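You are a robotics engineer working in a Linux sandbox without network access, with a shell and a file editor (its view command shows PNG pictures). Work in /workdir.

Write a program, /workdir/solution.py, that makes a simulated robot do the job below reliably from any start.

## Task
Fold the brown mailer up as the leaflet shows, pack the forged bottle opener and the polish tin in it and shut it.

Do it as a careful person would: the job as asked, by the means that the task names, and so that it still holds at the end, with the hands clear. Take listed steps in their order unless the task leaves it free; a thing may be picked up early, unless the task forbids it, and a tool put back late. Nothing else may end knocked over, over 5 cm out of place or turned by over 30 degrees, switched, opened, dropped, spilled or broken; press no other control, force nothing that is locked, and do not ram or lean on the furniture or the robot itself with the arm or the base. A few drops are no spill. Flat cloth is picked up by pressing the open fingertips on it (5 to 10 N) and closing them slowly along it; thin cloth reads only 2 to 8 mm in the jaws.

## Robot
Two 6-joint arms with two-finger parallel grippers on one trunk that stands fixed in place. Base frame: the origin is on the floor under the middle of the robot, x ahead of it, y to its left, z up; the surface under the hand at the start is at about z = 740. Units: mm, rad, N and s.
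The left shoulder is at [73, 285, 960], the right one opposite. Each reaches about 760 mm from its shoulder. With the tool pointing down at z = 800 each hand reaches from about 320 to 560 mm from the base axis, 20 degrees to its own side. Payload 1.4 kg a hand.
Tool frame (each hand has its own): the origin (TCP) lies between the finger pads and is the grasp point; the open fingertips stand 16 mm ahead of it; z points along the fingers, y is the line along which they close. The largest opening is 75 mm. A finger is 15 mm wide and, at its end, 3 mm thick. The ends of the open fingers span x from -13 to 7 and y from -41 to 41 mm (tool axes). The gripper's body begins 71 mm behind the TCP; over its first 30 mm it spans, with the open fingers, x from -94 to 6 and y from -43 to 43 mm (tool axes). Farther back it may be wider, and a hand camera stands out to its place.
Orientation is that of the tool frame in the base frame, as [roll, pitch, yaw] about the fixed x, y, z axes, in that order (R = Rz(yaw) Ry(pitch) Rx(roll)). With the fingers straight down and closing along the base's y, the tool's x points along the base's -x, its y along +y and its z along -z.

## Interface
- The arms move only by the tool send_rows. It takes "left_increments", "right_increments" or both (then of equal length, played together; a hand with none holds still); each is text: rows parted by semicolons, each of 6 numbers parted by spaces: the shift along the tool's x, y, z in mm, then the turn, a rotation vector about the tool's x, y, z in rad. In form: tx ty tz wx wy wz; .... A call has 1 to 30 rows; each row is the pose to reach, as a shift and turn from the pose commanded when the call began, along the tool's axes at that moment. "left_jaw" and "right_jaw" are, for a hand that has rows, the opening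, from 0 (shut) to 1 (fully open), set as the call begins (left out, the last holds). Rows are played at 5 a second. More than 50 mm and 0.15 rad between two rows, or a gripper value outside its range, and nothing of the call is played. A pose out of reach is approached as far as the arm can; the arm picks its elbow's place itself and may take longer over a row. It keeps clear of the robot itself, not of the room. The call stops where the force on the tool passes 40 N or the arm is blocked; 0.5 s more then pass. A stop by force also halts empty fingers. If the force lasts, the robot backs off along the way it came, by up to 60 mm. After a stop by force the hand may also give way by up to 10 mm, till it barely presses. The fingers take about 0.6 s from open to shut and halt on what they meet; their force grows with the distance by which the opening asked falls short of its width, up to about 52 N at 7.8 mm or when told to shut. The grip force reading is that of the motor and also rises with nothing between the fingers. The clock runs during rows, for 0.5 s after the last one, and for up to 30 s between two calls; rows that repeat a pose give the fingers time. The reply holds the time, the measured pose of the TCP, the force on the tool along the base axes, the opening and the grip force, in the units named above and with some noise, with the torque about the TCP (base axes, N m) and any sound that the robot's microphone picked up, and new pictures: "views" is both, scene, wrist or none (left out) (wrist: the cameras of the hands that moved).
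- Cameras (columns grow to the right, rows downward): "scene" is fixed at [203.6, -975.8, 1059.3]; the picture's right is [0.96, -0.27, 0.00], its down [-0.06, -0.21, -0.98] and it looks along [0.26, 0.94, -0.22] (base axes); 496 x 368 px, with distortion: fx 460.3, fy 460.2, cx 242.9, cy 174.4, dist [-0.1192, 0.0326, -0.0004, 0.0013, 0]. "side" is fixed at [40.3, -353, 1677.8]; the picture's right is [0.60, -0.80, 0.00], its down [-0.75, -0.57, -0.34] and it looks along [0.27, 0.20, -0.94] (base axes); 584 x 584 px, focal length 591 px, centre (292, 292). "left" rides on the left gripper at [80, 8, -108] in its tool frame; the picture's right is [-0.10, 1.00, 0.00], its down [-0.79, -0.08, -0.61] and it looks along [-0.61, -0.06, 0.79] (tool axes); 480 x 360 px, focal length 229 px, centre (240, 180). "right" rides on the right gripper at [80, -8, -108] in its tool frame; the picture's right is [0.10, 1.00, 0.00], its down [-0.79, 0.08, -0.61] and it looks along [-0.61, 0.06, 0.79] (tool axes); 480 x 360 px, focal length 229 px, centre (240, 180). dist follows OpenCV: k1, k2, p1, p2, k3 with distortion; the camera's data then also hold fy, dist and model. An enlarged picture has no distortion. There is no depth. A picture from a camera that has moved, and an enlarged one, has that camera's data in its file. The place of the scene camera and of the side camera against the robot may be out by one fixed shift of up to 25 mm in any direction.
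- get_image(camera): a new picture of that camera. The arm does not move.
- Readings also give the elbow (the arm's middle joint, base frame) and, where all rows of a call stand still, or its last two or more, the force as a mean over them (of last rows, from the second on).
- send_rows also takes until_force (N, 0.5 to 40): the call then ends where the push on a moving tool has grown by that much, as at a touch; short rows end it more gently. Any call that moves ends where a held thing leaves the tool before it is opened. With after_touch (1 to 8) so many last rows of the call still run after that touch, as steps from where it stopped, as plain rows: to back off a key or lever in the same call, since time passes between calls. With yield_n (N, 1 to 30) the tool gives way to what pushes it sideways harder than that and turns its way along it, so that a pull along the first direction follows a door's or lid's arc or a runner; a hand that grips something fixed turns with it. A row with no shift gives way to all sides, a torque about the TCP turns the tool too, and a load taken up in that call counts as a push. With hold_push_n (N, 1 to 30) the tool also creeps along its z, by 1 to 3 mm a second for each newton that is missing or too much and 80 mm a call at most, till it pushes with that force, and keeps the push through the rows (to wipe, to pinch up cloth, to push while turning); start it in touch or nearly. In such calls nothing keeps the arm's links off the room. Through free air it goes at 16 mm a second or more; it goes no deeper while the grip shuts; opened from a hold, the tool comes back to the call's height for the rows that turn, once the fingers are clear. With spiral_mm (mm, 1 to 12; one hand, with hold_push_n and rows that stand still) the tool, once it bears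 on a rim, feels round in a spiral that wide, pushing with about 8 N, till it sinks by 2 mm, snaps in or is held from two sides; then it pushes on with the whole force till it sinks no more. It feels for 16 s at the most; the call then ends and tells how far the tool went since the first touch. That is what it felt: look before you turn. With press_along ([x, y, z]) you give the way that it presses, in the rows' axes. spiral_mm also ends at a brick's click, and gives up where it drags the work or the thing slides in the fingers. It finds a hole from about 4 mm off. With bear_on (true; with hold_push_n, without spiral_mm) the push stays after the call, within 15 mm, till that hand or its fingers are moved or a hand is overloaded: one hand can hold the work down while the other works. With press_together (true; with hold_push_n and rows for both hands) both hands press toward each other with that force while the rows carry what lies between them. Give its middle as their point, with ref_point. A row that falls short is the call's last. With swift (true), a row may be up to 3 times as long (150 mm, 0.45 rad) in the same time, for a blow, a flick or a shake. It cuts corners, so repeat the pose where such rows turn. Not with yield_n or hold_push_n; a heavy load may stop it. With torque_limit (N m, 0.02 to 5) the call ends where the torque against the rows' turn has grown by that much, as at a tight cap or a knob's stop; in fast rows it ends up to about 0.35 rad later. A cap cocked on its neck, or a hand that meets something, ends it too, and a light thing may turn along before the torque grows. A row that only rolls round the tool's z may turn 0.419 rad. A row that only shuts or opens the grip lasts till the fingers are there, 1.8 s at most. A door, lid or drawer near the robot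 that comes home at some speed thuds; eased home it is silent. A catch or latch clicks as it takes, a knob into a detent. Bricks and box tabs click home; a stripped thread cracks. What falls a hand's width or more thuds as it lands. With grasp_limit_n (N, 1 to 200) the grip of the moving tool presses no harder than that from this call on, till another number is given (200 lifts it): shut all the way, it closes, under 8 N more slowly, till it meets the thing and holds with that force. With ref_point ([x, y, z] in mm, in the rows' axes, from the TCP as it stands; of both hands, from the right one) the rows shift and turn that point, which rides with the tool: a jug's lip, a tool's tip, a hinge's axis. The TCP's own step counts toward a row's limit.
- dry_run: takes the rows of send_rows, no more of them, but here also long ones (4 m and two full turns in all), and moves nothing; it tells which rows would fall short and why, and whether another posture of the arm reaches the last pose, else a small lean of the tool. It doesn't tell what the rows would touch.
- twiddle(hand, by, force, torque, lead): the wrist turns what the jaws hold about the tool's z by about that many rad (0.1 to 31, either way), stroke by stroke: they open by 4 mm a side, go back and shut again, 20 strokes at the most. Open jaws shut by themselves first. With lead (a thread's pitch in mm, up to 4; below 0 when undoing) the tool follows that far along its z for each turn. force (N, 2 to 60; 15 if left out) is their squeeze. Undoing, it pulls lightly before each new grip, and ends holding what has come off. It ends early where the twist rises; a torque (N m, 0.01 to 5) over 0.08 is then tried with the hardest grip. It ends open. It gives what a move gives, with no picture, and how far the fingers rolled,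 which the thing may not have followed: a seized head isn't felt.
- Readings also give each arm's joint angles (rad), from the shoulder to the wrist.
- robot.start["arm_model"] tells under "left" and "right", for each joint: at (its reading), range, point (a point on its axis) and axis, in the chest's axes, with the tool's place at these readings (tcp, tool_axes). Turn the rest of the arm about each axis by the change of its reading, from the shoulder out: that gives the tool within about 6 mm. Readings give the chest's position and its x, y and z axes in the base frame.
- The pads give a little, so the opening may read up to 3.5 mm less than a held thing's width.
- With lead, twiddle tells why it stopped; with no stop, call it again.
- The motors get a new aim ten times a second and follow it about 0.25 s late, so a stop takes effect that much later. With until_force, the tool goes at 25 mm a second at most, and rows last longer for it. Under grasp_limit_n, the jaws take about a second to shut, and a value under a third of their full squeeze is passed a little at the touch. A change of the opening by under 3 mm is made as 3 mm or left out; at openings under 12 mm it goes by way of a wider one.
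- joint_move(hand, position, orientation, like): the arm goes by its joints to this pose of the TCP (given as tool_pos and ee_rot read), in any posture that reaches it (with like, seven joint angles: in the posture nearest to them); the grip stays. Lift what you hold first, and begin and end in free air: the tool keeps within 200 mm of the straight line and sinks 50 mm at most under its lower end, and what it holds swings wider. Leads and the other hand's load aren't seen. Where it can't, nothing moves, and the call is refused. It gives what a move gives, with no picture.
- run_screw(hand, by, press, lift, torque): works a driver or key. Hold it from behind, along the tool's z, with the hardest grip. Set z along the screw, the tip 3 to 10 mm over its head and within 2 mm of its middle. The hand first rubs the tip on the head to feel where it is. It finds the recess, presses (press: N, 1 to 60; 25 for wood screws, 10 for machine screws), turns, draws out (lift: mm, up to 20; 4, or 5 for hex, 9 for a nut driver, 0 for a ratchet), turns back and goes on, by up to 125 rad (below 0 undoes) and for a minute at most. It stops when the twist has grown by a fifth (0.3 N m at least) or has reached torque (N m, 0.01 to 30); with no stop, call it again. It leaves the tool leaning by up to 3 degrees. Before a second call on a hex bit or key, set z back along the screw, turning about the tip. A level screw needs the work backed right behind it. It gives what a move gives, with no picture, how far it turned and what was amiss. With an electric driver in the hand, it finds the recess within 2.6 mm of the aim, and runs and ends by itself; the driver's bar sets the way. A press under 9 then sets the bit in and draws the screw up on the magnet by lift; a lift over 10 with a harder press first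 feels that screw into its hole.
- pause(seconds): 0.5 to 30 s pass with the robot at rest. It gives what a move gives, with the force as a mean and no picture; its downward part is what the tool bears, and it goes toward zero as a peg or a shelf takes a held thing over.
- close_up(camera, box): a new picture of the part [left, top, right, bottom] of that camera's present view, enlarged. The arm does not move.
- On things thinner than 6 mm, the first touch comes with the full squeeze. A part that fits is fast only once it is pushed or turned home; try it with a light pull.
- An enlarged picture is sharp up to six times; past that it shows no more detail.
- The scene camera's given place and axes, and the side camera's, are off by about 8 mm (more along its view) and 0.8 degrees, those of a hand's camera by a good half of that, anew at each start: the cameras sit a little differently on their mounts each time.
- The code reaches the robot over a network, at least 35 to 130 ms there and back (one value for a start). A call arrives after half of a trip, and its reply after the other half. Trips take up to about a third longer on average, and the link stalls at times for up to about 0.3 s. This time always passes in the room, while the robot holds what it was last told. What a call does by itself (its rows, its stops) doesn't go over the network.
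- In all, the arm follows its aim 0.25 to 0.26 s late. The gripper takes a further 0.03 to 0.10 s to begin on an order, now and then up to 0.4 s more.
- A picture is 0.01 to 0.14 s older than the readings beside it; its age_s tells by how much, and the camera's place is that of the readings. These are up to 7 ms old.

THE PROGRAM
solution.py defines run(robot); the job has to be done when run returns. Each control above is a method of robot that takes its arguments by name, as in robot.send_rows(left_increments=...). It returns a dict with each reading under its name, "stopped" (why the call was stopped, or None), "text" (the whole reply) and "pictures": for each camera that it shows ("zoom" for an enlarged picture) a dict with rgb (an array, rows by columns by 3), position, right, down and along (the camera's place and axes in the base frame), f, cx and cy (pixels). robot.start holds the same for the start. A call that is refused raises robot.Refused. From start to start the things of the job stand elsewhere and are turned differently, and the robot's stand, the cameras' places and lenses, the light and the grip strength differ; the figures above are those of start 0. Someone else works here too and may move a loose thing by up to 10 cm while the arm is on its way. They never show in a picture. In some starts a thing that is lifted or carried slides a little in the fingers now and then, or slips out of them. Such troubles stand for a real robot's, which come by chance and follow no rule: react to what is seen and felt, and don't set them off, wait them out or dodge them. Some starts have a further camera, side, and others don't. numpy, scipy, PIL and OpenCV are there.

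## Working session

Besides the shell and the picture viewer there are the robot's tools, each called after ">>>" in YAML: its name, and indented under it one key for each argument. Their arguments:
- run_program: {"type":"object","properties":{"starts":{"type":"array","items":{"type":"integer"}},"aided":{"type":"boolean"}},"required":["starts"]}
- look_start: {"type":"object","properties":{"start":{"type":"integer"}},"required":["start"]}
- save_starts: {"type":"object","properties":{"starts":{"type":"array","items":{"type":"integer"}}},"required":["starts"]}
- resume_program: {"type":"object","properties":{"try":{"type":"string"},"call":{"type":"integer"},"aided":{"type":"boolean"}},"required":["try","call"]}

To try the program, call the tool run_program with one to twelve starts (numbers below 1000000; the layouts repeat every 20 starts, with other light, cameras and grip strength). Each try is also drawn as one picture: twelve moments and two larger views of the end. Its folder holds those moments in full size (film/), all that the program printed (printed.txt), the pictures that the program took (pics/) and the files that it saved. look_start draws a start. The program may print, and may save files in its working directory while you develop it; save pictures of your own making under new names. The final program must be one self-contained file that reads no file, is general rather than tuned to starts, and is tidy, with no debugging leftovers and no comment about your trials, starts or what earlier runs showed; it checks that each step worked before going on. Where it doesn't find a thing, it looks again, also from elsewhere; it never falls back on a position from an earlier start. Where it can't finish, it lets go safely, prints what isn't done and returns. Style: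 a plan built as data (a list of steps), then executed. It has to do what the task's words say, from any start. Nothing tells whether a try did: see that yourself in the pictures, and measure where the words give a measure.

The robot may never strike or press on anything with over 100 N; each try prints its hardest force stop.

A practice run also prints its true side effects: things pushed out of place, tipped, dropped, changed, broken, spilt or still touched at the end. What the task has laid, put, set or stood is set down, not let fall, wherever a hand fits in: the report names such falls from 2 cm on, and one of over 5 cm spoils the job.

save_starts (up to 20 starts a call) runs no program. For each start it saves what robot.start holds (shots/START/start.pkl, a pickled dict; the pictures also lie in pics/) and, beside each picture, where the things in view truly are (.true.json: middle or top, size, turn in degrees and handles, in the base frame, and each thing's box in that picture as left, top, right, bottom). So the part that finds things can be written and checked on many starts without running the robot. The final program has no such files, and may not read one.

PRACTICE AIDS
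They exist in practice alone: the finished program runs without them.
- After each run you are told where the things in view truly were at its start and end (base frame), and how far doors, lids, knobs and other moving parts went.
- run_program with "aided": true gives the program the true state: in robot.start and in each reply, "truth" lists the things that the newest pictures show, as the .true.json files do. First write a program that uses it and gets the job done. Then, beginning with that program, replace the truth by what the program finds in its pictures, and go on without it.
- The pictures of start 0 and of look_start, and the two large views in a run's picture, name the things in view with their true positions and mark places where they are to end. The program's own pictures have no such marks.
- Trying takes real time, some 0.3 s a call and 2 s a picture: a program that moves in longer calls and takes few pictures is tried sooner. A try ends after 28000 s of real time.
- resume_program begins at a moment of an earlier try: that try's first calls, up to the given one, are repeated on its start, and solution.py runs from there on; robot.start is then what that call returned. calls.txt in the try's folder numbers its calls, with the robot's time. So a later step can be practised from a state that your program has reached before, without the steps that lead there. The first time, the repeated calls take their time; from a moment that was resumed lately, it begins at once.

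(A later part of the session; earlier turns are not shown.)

View /workdir/w/o.png

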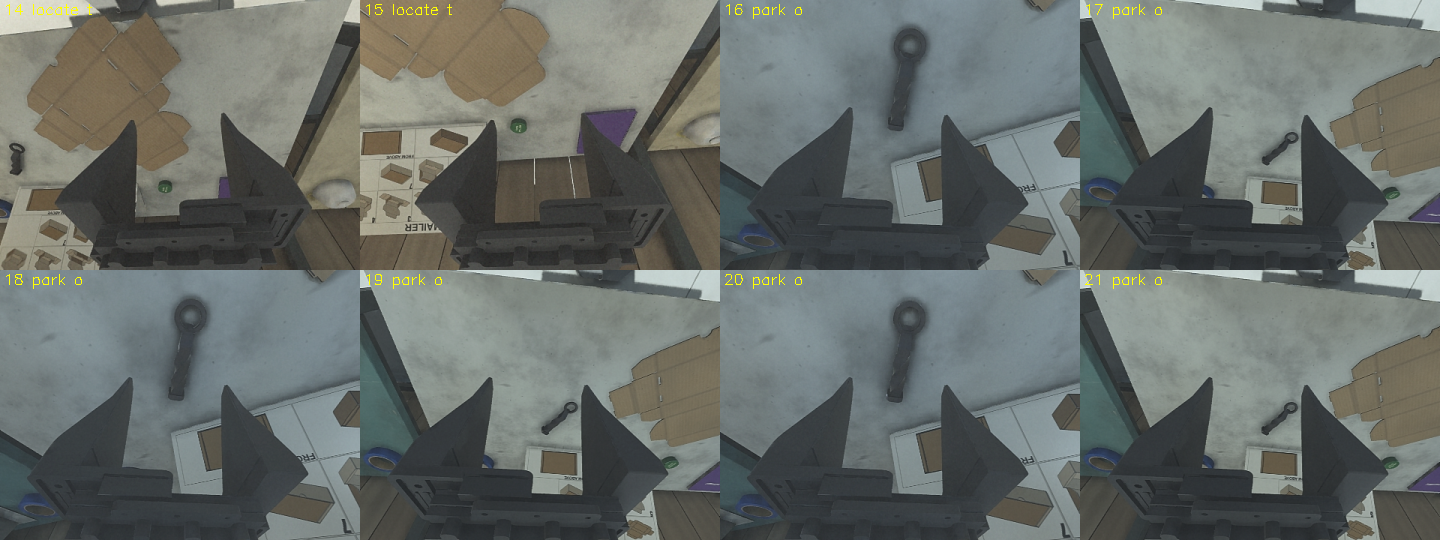

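```bash
cd /workdir && wc -l src/* && cat src/a_geo.py src/b_blank.py
```

```text
  175 src/a_geo.py
  101 src/b_blank.py
  175 src/c_vision.py
  165 src/c_wtrack.py
  215 src/d_rig.py
   71 src/e_goals.py
  148 src/g_job.py
   73 src/h_asurvey.py
  183 src/h_awares.py
  427 src/h_steps.py
   74 src/h_xplan.py
 1807 total
import re
from collections import Counter, namedtuple

import cv2
import numpy as np
from scipy.optimize import least_squares
from scipy.spatial.transform import Rotation

TABLE_Z = 740.0
TIP = 16.0
HANDS = ('left', 'right')
SIDE = {'left': 1, 'right': -1}
OTHER = {'left': 'right', 'right': 'left'}


class Failed(Exception):
    """A step that could not be done."""


# ---------------------------------------------------------------- poses

def rod(axis, angle):
    """Rotation matrix about a unit axis."""
    x, y, z = axis
    k = np.array([[0, -z, y], [z, 0, -x], [-y, x, 0]], float)
    return np.eye(3) + np.sin(angle) * k + (1 - np.cos(angle)) * k @ k


def rotv(v):
    angle = np.linalg.norm(v)
    return rod(np.asarray(v) / angle, angle) if angle > 1e-12 else np.eye(3)


def logr(R):
    v = np.array([R[2, 1] - R[1, 2], R[0, 2] - R[2, 0], R[1, 0] - R[0, 1]]) / 2
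    s, c = np.linalg.norm(v), (np.trace(R) - 1) / 2
    if c < -0.99:
        return Rotation.from_matrix(R).as_rotvec()
    return v * (np.arctan2(s, c) / s) if s > 1e-12 else v


def rx(deg):
    return rod((1, 0, 0), np.radians(deg))


def ry(deg):
    return rod((0, 1, 0), np.radians(deg))


def rz(deg):
    return rod((0, 0, 1), np.radians(deg))


def pose(R=np.eye(3), p=(0, 0, 0)):
    T = np.eye(4)
    T[:3, :3], T[:3, 3] = R, p
    return T


def shift(x=0.0, y=0.0, z=0.0):
    return pose(p=(x, y, z))


def inv(T):
    return pose(T[:3, :3].T, -T[:3, :3].T @ T[:3, 3])


def apply(T, points):
    return np.asarray(points, float) @ T[:3, :3].T + T[:3, 3]


def nudge(x):
    """Small motion: three shifts in mm, three turns in mm at a lever of 200 mm."""
    return pose(rotv(np.asarray(x[3:]) / 200), x[:3])


def twist(T):
    """Inverse of nudge."""
    return np.r_[T[:3, 3], 200 * logr(T[:3, :3])]


def between(A, B, s):
    return pose(A[:3, :3] @ rotv(s * logr(A[:3, :3].T @ B[:3, :3])), A[:3, 3] * (1 - s) + B[:3, 3] * s)


def on_table(x, y, yaw):
    return pose(rz(yaw), (x, y, TABLE_Z))


def place_of(T):
    """Inverse of on_table."""
    return np.array([T[0, 3], T[1, 3], np.degrees(np.arctan2(T[1, 0], T[0, 0]))])


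def wrap(deg, period=360):
    return (deg + period / 2) % period - period / 2


def sind(deg):
    return np.sin(np.radians(deg))


def cosd(deg):
    return np.cos(np.radians(deg))


def unit(v):
    return np.asarray(v, float) / (np.linalg.norm(v) + 1e-9)


DOWN = np.diag([-1.0, 1.0, -1.0])
UP = np.array([0, 0, 1.0])
NO_PUSH = np.zeros(3)


# ---------------------------------------------------------------- arm kinematics

JOINT_POINTS = np.array([[60, 0, 0], [80, 0, 0], [80, 0, 264], [325, 0, 324], [399, 0, 324], [399, 0, 324]], float)
JOINT_ZERO = np.array([0, 0, np.pi / 2, 0, np.pi / 2, 0])
JOINT_LOW = np.array([-2.583, -1.536, 0.035, -1.536, 0.035, -2.059])
JOINT_HIGH = np.array([3.019, 2.059, 3.054, 1.536, 3.107, 2.059])
JOINT_AXES = {h: np.array([[0, 0, -s], [0, 1, 0], [0, 1, 0], [0, 1, 0], [0, 0, s], [-s, 0, 0]], float)
              for h, s in SIDE.items()}
TOOL_ZERO = pose(ry(90), (565.3, 0, 280))
LINK_MASSES = [(1, (80, 0, 132), 1.3), (2, (200, 0, 310), 1.0), (3, (375, 0, 340), 0.45),
               (4, (410, 0, 324), 0.4), (5, (470, 0, 310), 0.75)]


def chain(hand, q):
    """Link frames, joint axes and joint points of an arm."""
    R, p = np.eye(3), np.array([0, 300.0 * SIDE[hand], 960])
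    frames, axes, points = [], [], []
    for axis, point, angle in zip(JOINT_AXES[hand], JOINT_POINTS, q - JOINT_ZERO):
        axes.append(R @ axis)
        points.append(R @ point + p)
        R = R @ rod(axis, angle)
        p = points[-1] - R @ point
        frames.append(pose(R, p))
    return frames, np.array(axes), np.array(points)


def fk(hand, q):
    return chain(hand, q)[0][-1] @ TOOL_ZERO


def ik(hand, T, q=(0.3, 0.7, 1.3, 1.0, 1.57, 0.0), limited=True):
    """Joint angles near q for a tool pose, and how far they fall short of it."""
    q = np.array(q, float)
    for _ in range(40):
        frames, axes, points = chain(hand, q)
        M = frames[-1] @ TOOL_ZERO
        e = np.r_[T[:3, 3] - M[:3, 3], 200 * logr(T[:3, :3] @ M[:3, :3].T)]
        if np.abs(e).max() < 0.02:
            break
        J = np.vstack([np.cross(axes, M[:3, 3] - points).T, 200 * axes.T])
        step = np.linalg.solve(J.T @ J + 25 * np.eye(6), J.T @ e)
        q = q + step * min(1, 0.5 / np.abs(step).max())
        if limited:
            q = np.clip(q, JOINT_LOW, JOINT_HIGH)
    return q, np.linalg.norm(e)


def joint_room(q):
    return np.minimum(q - JOINT_LOW, JOINT_HIGH - q).min()


def gravity_torques(hand, q):
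    frames, axes, points = chain(hand, q)
    torque = np.zeros(6)
    for j, centre, mass in LINK_MASSES:
        arm = apply(frames[j], centre) - points[:j + 1]
        torque[:j + 1] += 0.00981 * mass * (arm[:, 0] * axes[:j + 1, 1] - arm[:, 1] * axes[:j + 1, 0])
    return torque


# ---------------------------------------------------------------- the mailer
# Its frame lies on the table under the middle of the floor panel: u to the right, v toward the lid, w up.

CARD = 3.0
FLOOR_U, FLOOR_V, WALL_H = 98.2, 56.4, 53.0
EAR_U, RIM_U, INNER_U, SIDE_END = 94.8, 151.2, 158.0, 208.5
LID_V, TUCK_V, TUCK_END, WING_U = 109.4, 219.0, 265.2, 87.0
SLOTS = [(u * 91.6, v * 29.5) for u in (-1, 1) for v in (-1, 1)]


def mirrored(half):
    return half + [(-u, v) for u, v in reversed(half)]


def build_panels():
    """name: (parent, point on the hinge, hinge axis, outline when flat)."""
    ear = [(EAR_U, 59.6), (143.7, 59.8), (147.3, 63.5), (147.3, 90.3), (122, 105), (EAR_U, 106.8)]
    wing = [(WING_U, 111.5), (94.3, 113.4), (99, 116), (107, 122.3), (116, 133.2), (124.7, 147.8),
            (130.6, 157.6), (130.6, 196), (WING_U, 212)]
    inner = [(INNER_U, -53), (SIDE_END, -50.4), (SIDE_END, -41), (211, -39), (211, -21), (SIDE_END, -19)]
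    inner += [(u, -v) for u, v in reversed(inner)]
    front = [(0, -98.2), (4, -99), (7.5, -101), (10, -104.3), (11.5, -109), (EAR_U, -109), (EAR_U, -FLOOR_V)]
    tuck = [(82, TUCK_V), (82, 244), (80.3, 251.4), (76, 258.3), (68.7, 263.2), (60.4, TUCK_END)]
    panels = {
        'floor': (None, (0, 0), (1, 0), mirrored([(FLOOR_U, -FLOOR_V), (FLOOR_U, FLOOR_V)])),
        'front': ('floor', (0, -FLOOR_V), (-1, 0), mirrored(front)[:-1]),
        'back': ('floor', (0, FLOOR_V), (1, 0), mirrored([(EAR_U, FLOOR_V), (EAR_U, LID_V)])),
        'lid': ('back', (0, LID_V), (1, 0), mirrored([(WING_U, LID_V), (WING_U, TUCK_V)])),
        'tuck': ('lid', (0, TUCK_V), (1, 0), mirrored(tuck))}
    for hand in HANDS:
        s = -SIDE[hand]
        for name, parent, u0, outline in (
                ('front ear', 'front', EAR_U, [(u, -v) for u, v in ear]),
                ('back ear', 'back', EAR_U, ear),
                ('wing', 'lid', WING_U, wing),
                ('outer', 'floor', FLOOR_U, [(FLOOR_U, -57.7), (RIM_U, -57.7), (RIM_U, 57.7), (FLOOR_U, 57.7)]),
                ('rim', hand + ' outer', RIM_U, [(RIM_U, -53.3), (INNER_U, -53), (INNER_U, 53), (RIM_U, 53.3)]),
                ('inner', hand + ' rim', INNER_U, inner)):
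            panels[hand + ' ' + name] = (parent, (s * u0, 0), (0, -s), [(s * u, v) for u, v in outline])
    return panels


PANELS = build_panels()


def panel_frames(angles):
    """For each panel, the motion from its flat place to where these fold angles put it."""
    frames = {}
    for name, (parent, point, axis, _) in PANELS.items():
        R, p = rod((*axis, 0), np.radians(angles.get(name, 0.0))), np.array([*point, CARD / 2])
        frames[name] = (frames[parent] if parent else np.eye(4)) @ pose(R, p - R @ p)
    return frames


def inside(outline, u, v):
    """Which of the points lie within the outline."""
    hit = np.zeros(np.shape(u), bool)
    for (u0, v0), (u1, v1) in zip(outline, outline[1:] + outline[:1]):
        if v0 != v1:
            hit ^= ((v0 > v) != (v1 > v)) & (u < u0 + (v - v0) * (u1 - u0) / (v1 - v0))
    return hit


def on_blank(u, v):
    return np.any([inside(panel[3], u, v) for panel in PANELS.values()], axis=0)


def edge_samples(outline, step):
    """Points along an outline, with their outward normals."""
    corners = np.array(outline, float)
    ends = np.roll(corners, -1, axis=0)
    turn = np.sign(np.sum(corners[:, 0] * ends[:, 1] - corners[:, 1] * ends[:, 0]))
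    points, normals = [], []
    for a, b in zip(corners, ends):
        length = np.linalg.norm(b - a)
        if length > 4.5:
            t, n = (b - a) / length, max(1, int((length - 3) / step))
            points += [a + t * (1.5 + (i + 0.5) / n * (length - 3)) for i in range(n)]
            normals += [turn * np.array([t[1], -t[0]])] * n
    return np.array(points), np.array(normals)


def slot_outline(u, v):
    return [(u - 2.4, v - 11.6), (u + 2.4, v - 11.6), (u + 2.4, v + 11.6), (u - 2.4, v + 11.6)]


def flat_edges():
    """Where the flat blank borders on the table."""
    points, normals = (np.vstack(a) for a in zip(*(edge_samples(p[3], 4) for p in PANELS.values())))
    free = ~on_blank(*(points + 2 * normals).T) & ~on_blank(*(points + 6 * normals).T)
    points, normals = [points[free]], [normals[free]]
    for slot in SLOTS:
        p, n = edge_samples(slot_outline(*slot), 4)
        points.append(p)
        normals.append(-n)
    return (np.pad(np.vstack(a), ((0, 0), (0, 1))) for a in (points, normals))


FLAT_POINTS, FLAT_NORMALS = flat_edges()
```

```bash
cd /workdir && cat src/d_rig.py src/e_goals.py
```

```text
# ---------------------------------------------------------------- the robot

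class Arm:
    """One arm: what it reads, what it was told, and how the true arm differs from its readings."""

    SAG = np.array([0, 0.03, 0.13, 0.4, 0.6, 0.6])
    STIFFNESS = np.array([240, 280, 240, 20, 15, 13.0])
    # Expected sizes: camera mount (6), joint offsets in degrees (6), further sag in degrees per N m (6), foot (6).
    SPREAD = np.array([5, 5, 5, 1.5, 1.5, 1.5, 1, 1, 1, 4, 2, 2, 0.01, 0.03, 0.05, 0.12, 0.3, 0.5, 12, 12, 8, 3, 3, 0.1])

    def __init__(self, hand):
        self.hand = hand
        self.errors, self.calibrated = np.zeros(24), False
        self.q = self.read = self.told = self.aim = self.width = self.force = None
        self.load = np.zeros(3)

    def let_be(self):
        """After a stop, the command is what the arm reads."""
        self.told, self.aim, self.load = self.read, self.q, np.zeros(3)

    def update(self, reply):
        h = self.hand
        self.read = pose(Rotation.from_euler('xyz', reply[h + '_ee_rot']).as_matrix(), reply[h + '_tool_pos'])
        self.q = np.delete(reply[h + '_joint angles'], 2)
        self.width = reply[h + '_width']
        self.force = np.array(reply.get(h + '_mean force', reply[h + '_contact_force']))

    def bend(self, torques, errors):
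        return np.radians(errors[6:12] + (self.SAG + errors[12:18]) * torques)

    def foot(self, errors):
        at = shift(60, 300 * SIDE[self.hand], 920)
        return at @ nudge(errors[18:]) @ inv(at)

    def tool(self, q=None, errors=None, torques=None):
        """True pose of the tool at these readings."""
        q = self.q if q is None else q
        errors = self.errors if errors is None else errors
        torques = gravity_torques(self.hand, q) if torques is None else torques
        return self.foot(errors) @ fk(self.hand, q + self.bend(torques, errors))

    def camera(self, q=None, errors=None, torques=None):
        errors = self.errors if errors is None else errors
        return self.tool(q, errors, torques) @ camera_mount(self.hand) @ nudge(errors[:6])

    def joints_for(self, T, near=None):
        """The readings at which the tool truly is at T, or None."""
        near = self.q if near is None else near
        true, short = ik(self.hand, inv(self.foot(self.errors)) @ T, near, limited=False)
        q = true - self.bend(gravity_torques(self.hand, true), self.errors)
        return q if short < 0.3 and joint_room(q) > 0.015 else None

    def levers(self, q):
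        """Joint torques in N m for each newton at the fingertips."""
        frames, axes, points = chain(self.hand, q)
        return np.cross(axes, apply(frames[-1] @ TOOL_ZERO, (0, 0, TIP)) - points) / 1000

    def straining(self, q, load):
        """The command under which the soft arm stays at q while its fingertips push with this force."""
        return q + (1 / self.STIFFNESS + np.radians(self.SAG)) * (self.levers(q) @ load)

    def strain(self):
        return self.STIFFNESS * (ik(self.hand, self.told, self.q)[0] - self.q)

    def push(self):
        """The force with which the fingertips push, from how far the joints trail their command."""
        weights = np.array([0.2, 0.2, 0.2, 1, 1, 1])
        return np.linalg.lstsq(self.levers(self.q) * weights[:, None], self.strain() * weights, rcond=None)[0]

    def fingertip(self):
        torques = gravity_torques(self.hand, self.q) - self.levers(self.q) @ self.push()
        return apply(self.tool(torques=torques), (0, 0, TIP))


class Rig:
    """Moves the two arms by true poses and takes pictures."""

    def __init__(self, robot):
        self.robot = robot
        self.arms = {hand: Arm(hand) for hand in HANDS}
        self.clicks = 0
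        self.take(robot.start)
        for arm in self.arms.values():
            arm.let_be()

    def take(self, reply):
        self.reply = reply
        self.clicks += reply['text'].count('click')
        for arm in self.arms.values():
            arm.update(reply)
        return reply

    def views(self):
        """The hand cameras' pictures of the last reply."""
        pictures = self.reply.get('pictures') or {}
        return [View(self.arms[h], pictures[h]) for h in HANDS if h in pictures]

    def wait(self, seconds):
        self.take(self.robot.pause(seconds=seconds))

    def line(self, hand, goals, step=25.0, turn=6.0):
        """Rows that take the tool on straight lines through these goals: true poses, or poses with a push."""
        arm = self.arms[hand]
        q, load = arm.aim, arm.load
        rows, last = [], arm.tool(q)
        for goal in goals:
            T, push = goal if isinstance(goal, tuple) else (goal, NO_PUSH)
            move = inv(last) @ T
            change = np.linalg.norm(push - load)
            far, angle = np.linalg.norm(move[:3, 3]), np.degrees(np.linalg.norm(logr(move[:3, :3])))
            n = max(1, int(0.99 + max(far / step, angle / turn, change / 5, (angle + change) / 8, (far + 5 * change) / 46)))
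            for s in np.arange(1, n + 1) / n:
                q = arm.joints_for(between(last, T, s), q)
                if q is None:
                    raise Failed(f'the {hand} hand does not reach {T[:3, 3].round()}')
                rows.append((q, load + (push - load) * s))
            last, load = T, push
        return rows

    def swing(self, hand, goals):
        """Rows that take the arm through these postures."""
        rows, last = [], self.arms[hand].aim
        for q in goals:
            fine = [fk(hand, last + (q - last) * s) for s in np.linspace(0, 1, 9)]
            moves = [inv(a) @ b for a, b in zip(fine, fine[1:])]
            n = int(8 * max(max(np.linalg.norm(m[:3, 3]) / 36, np.linalg.norm(logr(m[:3, :3])) / 0.12) for m in moves)) + 1
            rows += [(last + (q - last) * (i + 1) / n, np.zeros(3)) for i in range(n)]
            last = q
        return rows

    def play(self, rows, jaws=None, rest=1, look=False, **options):
        """Plays rows for one hand or both."""
        n = max(map(len, rows.values())) + rest
        rows = {h: r + r[-1:] * (n - len(r)) for h, r in rows.items()}
        slips = 0
        while n > 0:
            call, loaded = dict(options), {h: (a.aim, a.load) for h, a in self.arms.items() if a.load.any()}
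            for hand in rows:
                arm, part = self.arms[hand], rows[hand][:30]
                poses = [fk(hand, arm.straining(*row)) for row in part]
                call[hand + '_increments'] = '; '.join(
                    '%.3f %.3f %.3f %.5f %.5f %.5f' % (*T[:3, 3], *logr(T[:3, :3])) for T in inv(arm.told) @ poses)
                if jaws and hand in jaws:
                    call[hand + '_jaw'] = min(1.0, jaws[hand] / 75)
                arm.told, (arm.aim, arm.load) = poses[-1], part[-1]
            if look and n <= 30:
                call['views'] = 'wrist'
            reply = self.take(self.robot.send_rows(**call))
            trouble = reply['stopped'] or re.search('.*out of reach.*', reply['text'])
            if not trouble:
                rows, n = {h: r[30:] for h, r in rows.items()}, n - 30
                continue
            for hand, arm in self.arms.items():
                if hand in rows or reply['stopped']:
                    arm.let_be()
            slips += 1
            if 'left the tool' not in str(trouble) or slips > 2:
                raise Failed(reply['stopped'] or trouble[0])
            # Card that springs off the fingers ends the call and unloads both arms: load them again and go on.
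            done = int(re.search(r'row (\d+)', trouble)[1]) - 1
            rows = {h: r[done:] for h, r in {**{h: [row] * n for h, row in loaded.items()}, **rows}.items()}
            rows = {h: [(r[0][0], r[0][1] * s) for s in (0.25, 0.5, 0.75)] + r for h, r in rows.items()}
            n += 3 - done

    def move(self, goals, jaws=None, step=25.0, turn=6.0, **options):
        self.play({h: self.line(h, g, step, turn) for h, g in goals.items()}, jaws, **options)

    def fly(self, goals, jaws=None, **options):
        """Moves by the joints, through free air."""
        postures = {h: self.arms[h].joints_for(T) for h, T in goals.items()}
        for hand, q in postures.items():
            if q is None:
                raise Failed(f'the {hand} hand does not reach {goals[hand][:3, 3].round()}')
        self.play({h: self.swing(h, [q]) for h, q in postures.items()}, jaws, **options)


class Calibration:
    """Finds each arm's errors from its camera's views of the flat blank."""

    def __init__(self, arms):
        self.arms = arms
        self.places = []
        self.sightings = []

    def add(self, view, camera, weight):
        self.sightings.append((view.hand, view.q, gravity_torques(view.hand, view.q), len(self.places) - 1,
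                               inv(camera), weight))

    def misfits(self, hand, errors, places):
        arm, blanks = self.arms[hand], [inv(on_table(*p)) for p in places]
        return [weight @ twist(seen @ blanks[k] @ arm.camera(q, errors, torques))
                for h, q, torques, k, seen, weight in self.sightings if h == hand]

    def solve(self):
        """Gauss-Newton steps on both arms' errors and the blank's places; views that fit badly count less."""
        for _ in range(4):
            x = np.r_[self.arms['left'].errors, self.arms['right'].errors, np.ravel(self.places)]
            spread = np.r_[Arm.SPREAD, Arm.SPREAD, np.full(len(x) - 48, 1e3)]
            A, b = [np.diag(1 / spread)], [np.r_[-x[:48] / spread[:48], np.zeros(len(x) - 48)]]
            for i, hand in enumerate(HANDS):
                def misfit(y):
                    return np.ravel(self.misfits(hand, y[24 * i:24 * i + 24], y[48:].reshape(-1, 3)))
                r = misfit(x)
                J = np.zeros((len(r), len(x)))
                for k in [*range(24 * i, 24 * i + 24), *range(48, len(x))]:
                    J[:, k] = (misfit(x + 0.01 * np.eye(len(x))[k]) - r) / 0.01
                size = np.linalg.norm(r.reshape(-1, 6), axis=1)
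                trust = np.repeat(1 / np.sqrt(1 + (size / max(6, 2 * np.median(np.r_[size, 0]))) ** 2), 6)
                A.append(J * trust[:, None])
                b.append(-r * trust)
            x += np.linalg.lstsq(np.vstack(A), np.concatenate(b), rcond=None)[0]
            self.arms['left'].errors, self.arms['right'].errors = x[:24], x[24:48]
            self.places = list(x[48:].reshape(-1, 3))


# ---------------------------------------------------------------- goals for the fingers
# A goal is a tool pose and the force with which the fingertips push there, both in the mailer's frame.
# Goals are written for work on the left side and are mirrored for the right.

MIRROR_U, MIRROR_Y = np.diag([-1.0, 1, 1, 1]), np.diag([1.0, -1, 1, 1])


def pointing(along, camera):
    """Tool axes with the fingers along one direction and the camera toward another."""
    z = unit(along)
    x = unit(camera - z * (z @ camera))
    return np.array([x, np.cross(z, x), z]).T


def lean(du, dv, camera):
    """The wrist leans by du degrees toward +u and dv toward +v; the camera stands at that bearing from +u."""
    return pointing((-np.tan(np.radians(du)), -np.tan(np.radians(dv)), -1), np.array([cosd(camera), sind(camera), 0]))


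def slant(tilt, toward, camera):
    """The wrist leans by tilt degrees toward one bearing; the camera stands at another."""
    return pointing(-rz(toward) @ (sind(tilt), 0, cosd(tilt)), np.array([cosd(camera), sind(camera), 0]))


def at(R, place, push=NO_PUSH, aside=0.0):
    """The middle between the fingertips, or a point that far aside of it along the jaws, at this place."""
    return pose(R, np.asarray(place, float) - R @ (0, aside, TIP)), np.asarray(push, float)


def tip(R, place, push=NO_PUSH, width=0.0, aside=0.0):
    """Like at, but the height is that of the fingers' lowest corner."""
    low = 6.7 * abs(R[2, 0]) + (width / 2 + 2.4) * abs(R[2, 1]) + aside * R[2, 1]
    return at(R, np.asarray(place, float) + low * UP, push, aside)


def moved(goal, by):
    return shift(*by) @ goal[0], NO_PUSH


def backed(goal, distance):
    return goal[0] @ shift(z=-distance), NO_PUSH


def outward(deg):
    """Direction of a left side flap that has been raised by this angle."""
    return np.array([-cosd(deg), 0, sind(deg)])


def side_flap(outer, rim, inner, r, v=0.0, off=0.0):
    """A point r along the left inner wall and off its middle plane, toward the face that lay on the table."""
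    total = outer + rim + inner
    return ((-FLOOR_U, v, CARD / 2) + WALL_H * outward(outer) + (INNER_U - RIM_U) * outward(outer + rim)
            + r * outward(total) + off * outward(total - 90))


class Hold:
    """Shut fingers that press the card onto the table."""

    def __init__(self, R, u, v, newtons=20, w=CARD):
        self.R, self.u, self.v, self.w, self.newtons = R, u, v, w, newtons

    def over(self, height):
        return tip(self.R, (self.u, self.v, self.w + height))

    def clear(self):
        return moved(backed(self.over(15), 70), (0, 0, 25))

    def on(self, against=NO_PUSH, newtons=None):
        return self.over(0)[0], -np.asarray(against) * (1, 1, 0) - (newtons or self.newtons) * UP
```

```bash
cd /workdir && cat src/g_job.py src/h_xplan.py
```

```text
# ---------------------------------------------------------------- the work

VIEWPOINTS = [at(lean(-35, -5, 205), (-228, -55, 205)), at(lean(-20, -25, 235), (-165, -110, 230)),
              at(lean(-25, 0, 190), (-250, 0, 225))]


class Job:
    """What is known of the mailer, and the moves that all steps share."""

    def __init__(self, robot):
        self.rig = Rig(robot)
        self.arms = self.rig.arms
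        self.calibration = Calibration(self.arms)
        self.box = self.home = self.tray = self.front = self.carrying = None
        self.angles = dict.fromkeys(HINGES, 0.0)
        self.locked, self.done, self.things = set(), set(), {}
        self.tries, self.attempt, self.at = Counter(), 0, 0

    def frame(self, side, box=None):
        box = self.box if box is None else box
        return box if side == 'left' else box @ MIRROR_U

    def goal(self, side, goal, box=None):
        frame = self.frame(side, box)
        return frame @ goal[0] @ (np.eye(4) if side == 'left' else MIRROR_Y), frame[:3, :3] @ goal[1]

    def reaches(self, side, goal, hand=None):
        return self.arms[hand or side].joints_for(self.goal(side, goal)[0]) is not None

    def move(self, side, *work, hold=(), jaw=None, **options):
        """Straight moves of this side's hand and, with hold, of the other one."""
        goals = {h: [self.goal(side, g) for g in gs] for h, gs in ((side, work), (OTHER[side], hold)) if gs}
        self.rig.move(goals, None if jaw is None else {next(iter(goals)): jaw}, **options)

    def move_both(self, *goals, jaw=None, **options):
        self.rig.move({h: [self.goal(h, g) for g in goals] for h in HANDS},
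                      None if jaw is None else dict.fromkeys(HANDS, jaw), **options)

    def slide(self, side, place, goals, **options):
        """Moves through these goals while the mailer, held by this hand, slides to a new place."""
        boxes = [between(self.box, place, (i + 1) / len(goals)) for i in range(len(goals))]
        self.rig.move({side: [self.goal(side, goal, box) for goal, box in zip(goals, boxes)]}, **options)
        self.box = place

    def check_pinch(self, *hands):
        for hand in hands:
            if not 0.9 < self.arms[hand].width < 6:
                raise Failed(f'the {hand} hand has missed the card')

    def fly(self, side, goal, jaw=0, hand=None):
        self.rig.fly({hand or side: self.goal(side, goal)[0]}, {hand or side: jaw}, rest=0, grasp_limit_n=200)

    def fly_both(self, goal, jaw=0):
        self.rig.fly({h: self.goal(h, goal)[0] for h in HANDS}, dict.fromkeys(HANDS, jaw), rest=0, grasp_limit_n=200)

    def stand_by(self, *hands, viewpoint=VIEWPOINTS[0], **options):
        x, y, _ = place_of(self.box)
        near = on_table(np.clip(x, 300, 420), np.clip(y, -80, 80), -90)
        self.rig.fly({h: self.goal(h, viewpoint, near)[0] for h in hands}, dict.fromkeys(hands, 75), **options)

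    def look(self, loose=()):
        """Finds the mailer's place and folds anew; the named hinges may have turned far."""
        views, best = [], None
        for viewpoint in VIEWPOINTS:
            self.stand_by(*HANDS, viewpoint=viewpoint, rest=2, look=True, grasp_limit_n=200)
            views = views[-2:] + self.rig.views()
            cameras = [self.arms[view.hand].camera(view.q) for view in views]
            for far in (False, True):
                seen = Sighting(views, cameras, self.box, self.angles, self.locked).fit(loose, far)
                best = seen if best is None or seen.share > best.share else best
                if best.share > 0.7:
                    break
            if best.share > 0.7:
                break
        if best.share < 0.5:
            raise Failed('the mailer is not to be seen')
        self.box, self.angles = best.box, best.angles
        for name, lies in self.things.items():
            for found in (T for view, camera in zip(views, cameras) for T in find_ware(name, view, camera)):
                if name not in self.done and 25 < np.linalg.norm(found[:2, 3] - lies[:2, 3]) < 130:
                    say('  moved', name, place_of(lies), place_of(found))
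                    self.things[name] = found
        return best

    def let_go(self):
        """Sets down what is carried, eases off, opens the jaws a little and draws both hands back and up."""
        def attempt(hand, goal, jaw=None, **options):
            try:
                self.rig.move({hand: [goal(self.arms[hand].tool())]}, jaw and {hand: jaw}, step=12, rest=3, **options)
            except (Failed, self.rig.robot.Refused):
                return False
            return True

        if self.carrying:
            attempt(self.carrying, lambda T: shift(z=TABLE_Z + 4 - apply(T, (0, 0, TIP))[2]) @ T, until_force=10)
            self.carrying = None
        for hand, arm in self.arms.items():
            arm.let_be()
            attempt(hand, lambda T: T, min(75, arm.width + 10), grasp_limit_n=200)
        for hand in sorted(HANDS, key=lambda h: -self.arms[h].tool()[2, 3]):
            if self.arms[hand].tool()[2, 3] < TABLE_Z + 200:
                attempt(hand, lambda T: T @ shift(z=-35))
                attempt(hand, lambda T: shift(y=25 * SIDE[hand], z=50) @ T) or attempt(hand, lambda T: shift(y=50 * SIDE[hand]) @ T)

    def press(self, side, hold):
        self.fly(side, hold.clear(), hand=OTHER[side])
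        self.move(side, hold=[hold.over(15)], rest=0)
        self.move(side, hold=[hold.over(6), hold.over(0), hold.on(newtons=4), hold.on()], step=12, rest=2)

    def unpress(self, side, hold):
        self.move(side, hold=[hold.on(newtons=3), hold.over(0), hold.over(15), hold.clear()], rest=0)

    def felt(self, side, hand=None):
        """Where the fingertips are and how they push, as for the left side."""
        arm, back = self.arms[hand or side], np.linalg.inv(self.frame(side))
        return apply(back, arm.fingertip()), back[:3, :3] @ arm.push()

    def lift_edge(self, side, hold, edge, toward, radius, push, R):
        """Raises a flat flap: one open finger presses on its edge and rubs it up. Gives the goal where it ends."""
        edge, toward, width = np.array([*edge, 0.0]), np.array([*toward, 0.0]), 30
        aside = -np.sign(R[:, 1] @ toward) * width / 2

        def finger(ahead, height, forward=0.0, down=0.0):
            return tip(R, edge + ahead * toward + height * UP, forward * toward - down * UP, width, aside)

        def arc(deg, forward):
            return finger(radius * (1 - cosd(deg)), radius * sind(deg), forward)

        braced = [hold.on(0.4 * push * toward)]
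        self.fly(side, finger(-6, 70), width)
        for _ in range(4):
            self.move(side, finger(-6, 20), rest=0)
            self.move(side, finger(-5, 5), finger(-5, 0, 0, 2), step=12, rest=2)
            self.move(side, finger(0.5, 0, 3, 1), finger(0.5, 0, 4, 5), finger(0.5, -1, push, 5),
                      hold=braced, step=3, rest=2)
            self.move(side, finger(0.5, 2, push), finger(1, 7, push), arc(16, push), arc(26, push),
                      hold=braced, step=6)
            if self.felt(side)[1] @ toward > push / 2:
                break
            self.move(side, finger(-10, 35), hold=[hold.on()], rest=0)
        else:
            raise Failed('the finger keeps slipping off the edge')
        self.move(side, arc(35, push), arc(48, 0.7 * push), finger(0.65 * radius, 0.62 * radius, 4),
                  hold=[hold.on()], step=6)
        self.move(side, arc(50, 0), finger(-8, 0.8 * radius), finger(-10, 80), step=12, rest=0)
        return finger(-10, 80)


# ---------------------------------------------------------------- the plan

# A step is tried until it is done, each time after the steps that it needs. A look follows, for which the hinges
# name the folds that the step may have changed.
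Step = namedtuple('Step', 'name action args done needs hinges tries', defaults=[(), None, 4])


def folded(*hinges, least):
    return lambda job: sum(job.angles[name] for name in hinges) >= least


def build_plan():
    plan = [Step('find the blank', calibrate, (), lambda job: len(job.calibration.places) > 0)]
    found = [Step(f'find the {name}', locate, (name,), lambda job, n=name: n in job.things, tries=8) for name in WARES]
    aside = [Step(f'put the {name} aside', park, (name,), lambda job, n=name: is_parked(job, n), [step], tries=6)
             for name, step in zip(WARES, found)]
    ready = [*found, *aside, Step('draw the mailer to its working place', bring_home, (), is_home, aside, (), 16)]

    def add(name, action, args, done, hinges, needs=()):
        plan.append(Step(name, action, args, done, [*ready, *needs], hinges))
        return plan[-1]

    add('learn the arms at the working place', calibrate, (), lambda job: len(job.calibration.places) > 1, None)
    for side in HANDS:
        flap = (side + ' rim', side + ' inner')
        lift = add(f'lift the {side} side flap', lift_side_flap, (side,), folded(*flap, least=15), flap)
        add(f'crease the {side} rim', crease_rim, (side,),
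            lambda job, f=flap: f[0] in job.done and folded(*f, least=27)(job), flap, [lift])
    for side in HANDS:
        ear = (side + ' back ear',)
        lift = add(f'lift the {side} back ear', lift_back_ear, (side,), folded(*ear, least=13), ear)
        add(f'fold the {side} back ear', crease_back_ear, (side,), folded(*ear, least=82), ear, [lift])
    add('raise the back wall', raise_back, (), folded('back', least=30), ('back',))
    add('raise the front wall', crease_front, (), folded('front', least=74), ('front', 'back'))
    for side in HANDS:
        ear = (side + ' front ear',)
        add(f'fold the {side} front ear', crease_front_ear, (side,), folded(*ear, least=82), ear)
    for side, action in zip(HANDS, (roll_first_side, roll_second_side)):
        wall = ('back', side + ' outer', side + ' rim', side + ' inner')
        add(f'roll the {side} wall in', action, (), lambda job, n=wall[1]: n in job.locked, wall)
    for name in WARES:
        add(f'pack the {name}', pack, (name,), lambda job, n=name: n in job.done, ())
    for side in HANDS:
        wing = side + ' wing'
        add(f'fold the {side} wing', crease_wing, (side,), folded(wing, least=85), (wing, 'lid', 'tuck'))
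    add('tuck the lid in', shut, (), folded('lid', least=81), ('lid', 'tuck'))
    return plan


def carry_out(job, step):
    while not step.done(job):
        need = next((need for need in step.needs if not need.done(job)), None)
        if need:
            carry_out(job, need)
            continue
        job.attempt = job.tries[step.name]
        job.tries[step.name] += 1
        if job.attempt >= step.tries:
            raise Failed(f'could not {step.name}')
        job.begin(step)
        try:
            step.action(job, *step.args)
        except (Failed, job.rig.robot.Refused) as trouble:
            job.trouble(step, trouble)
            job.let_go()
        if step.hinges is not None:
            job.look(step.hinges)
        job.end(step)


def execute(job, plan):
    for step in plan[job.at:]:
        carry_out(job, step)
        job.at += 1
```

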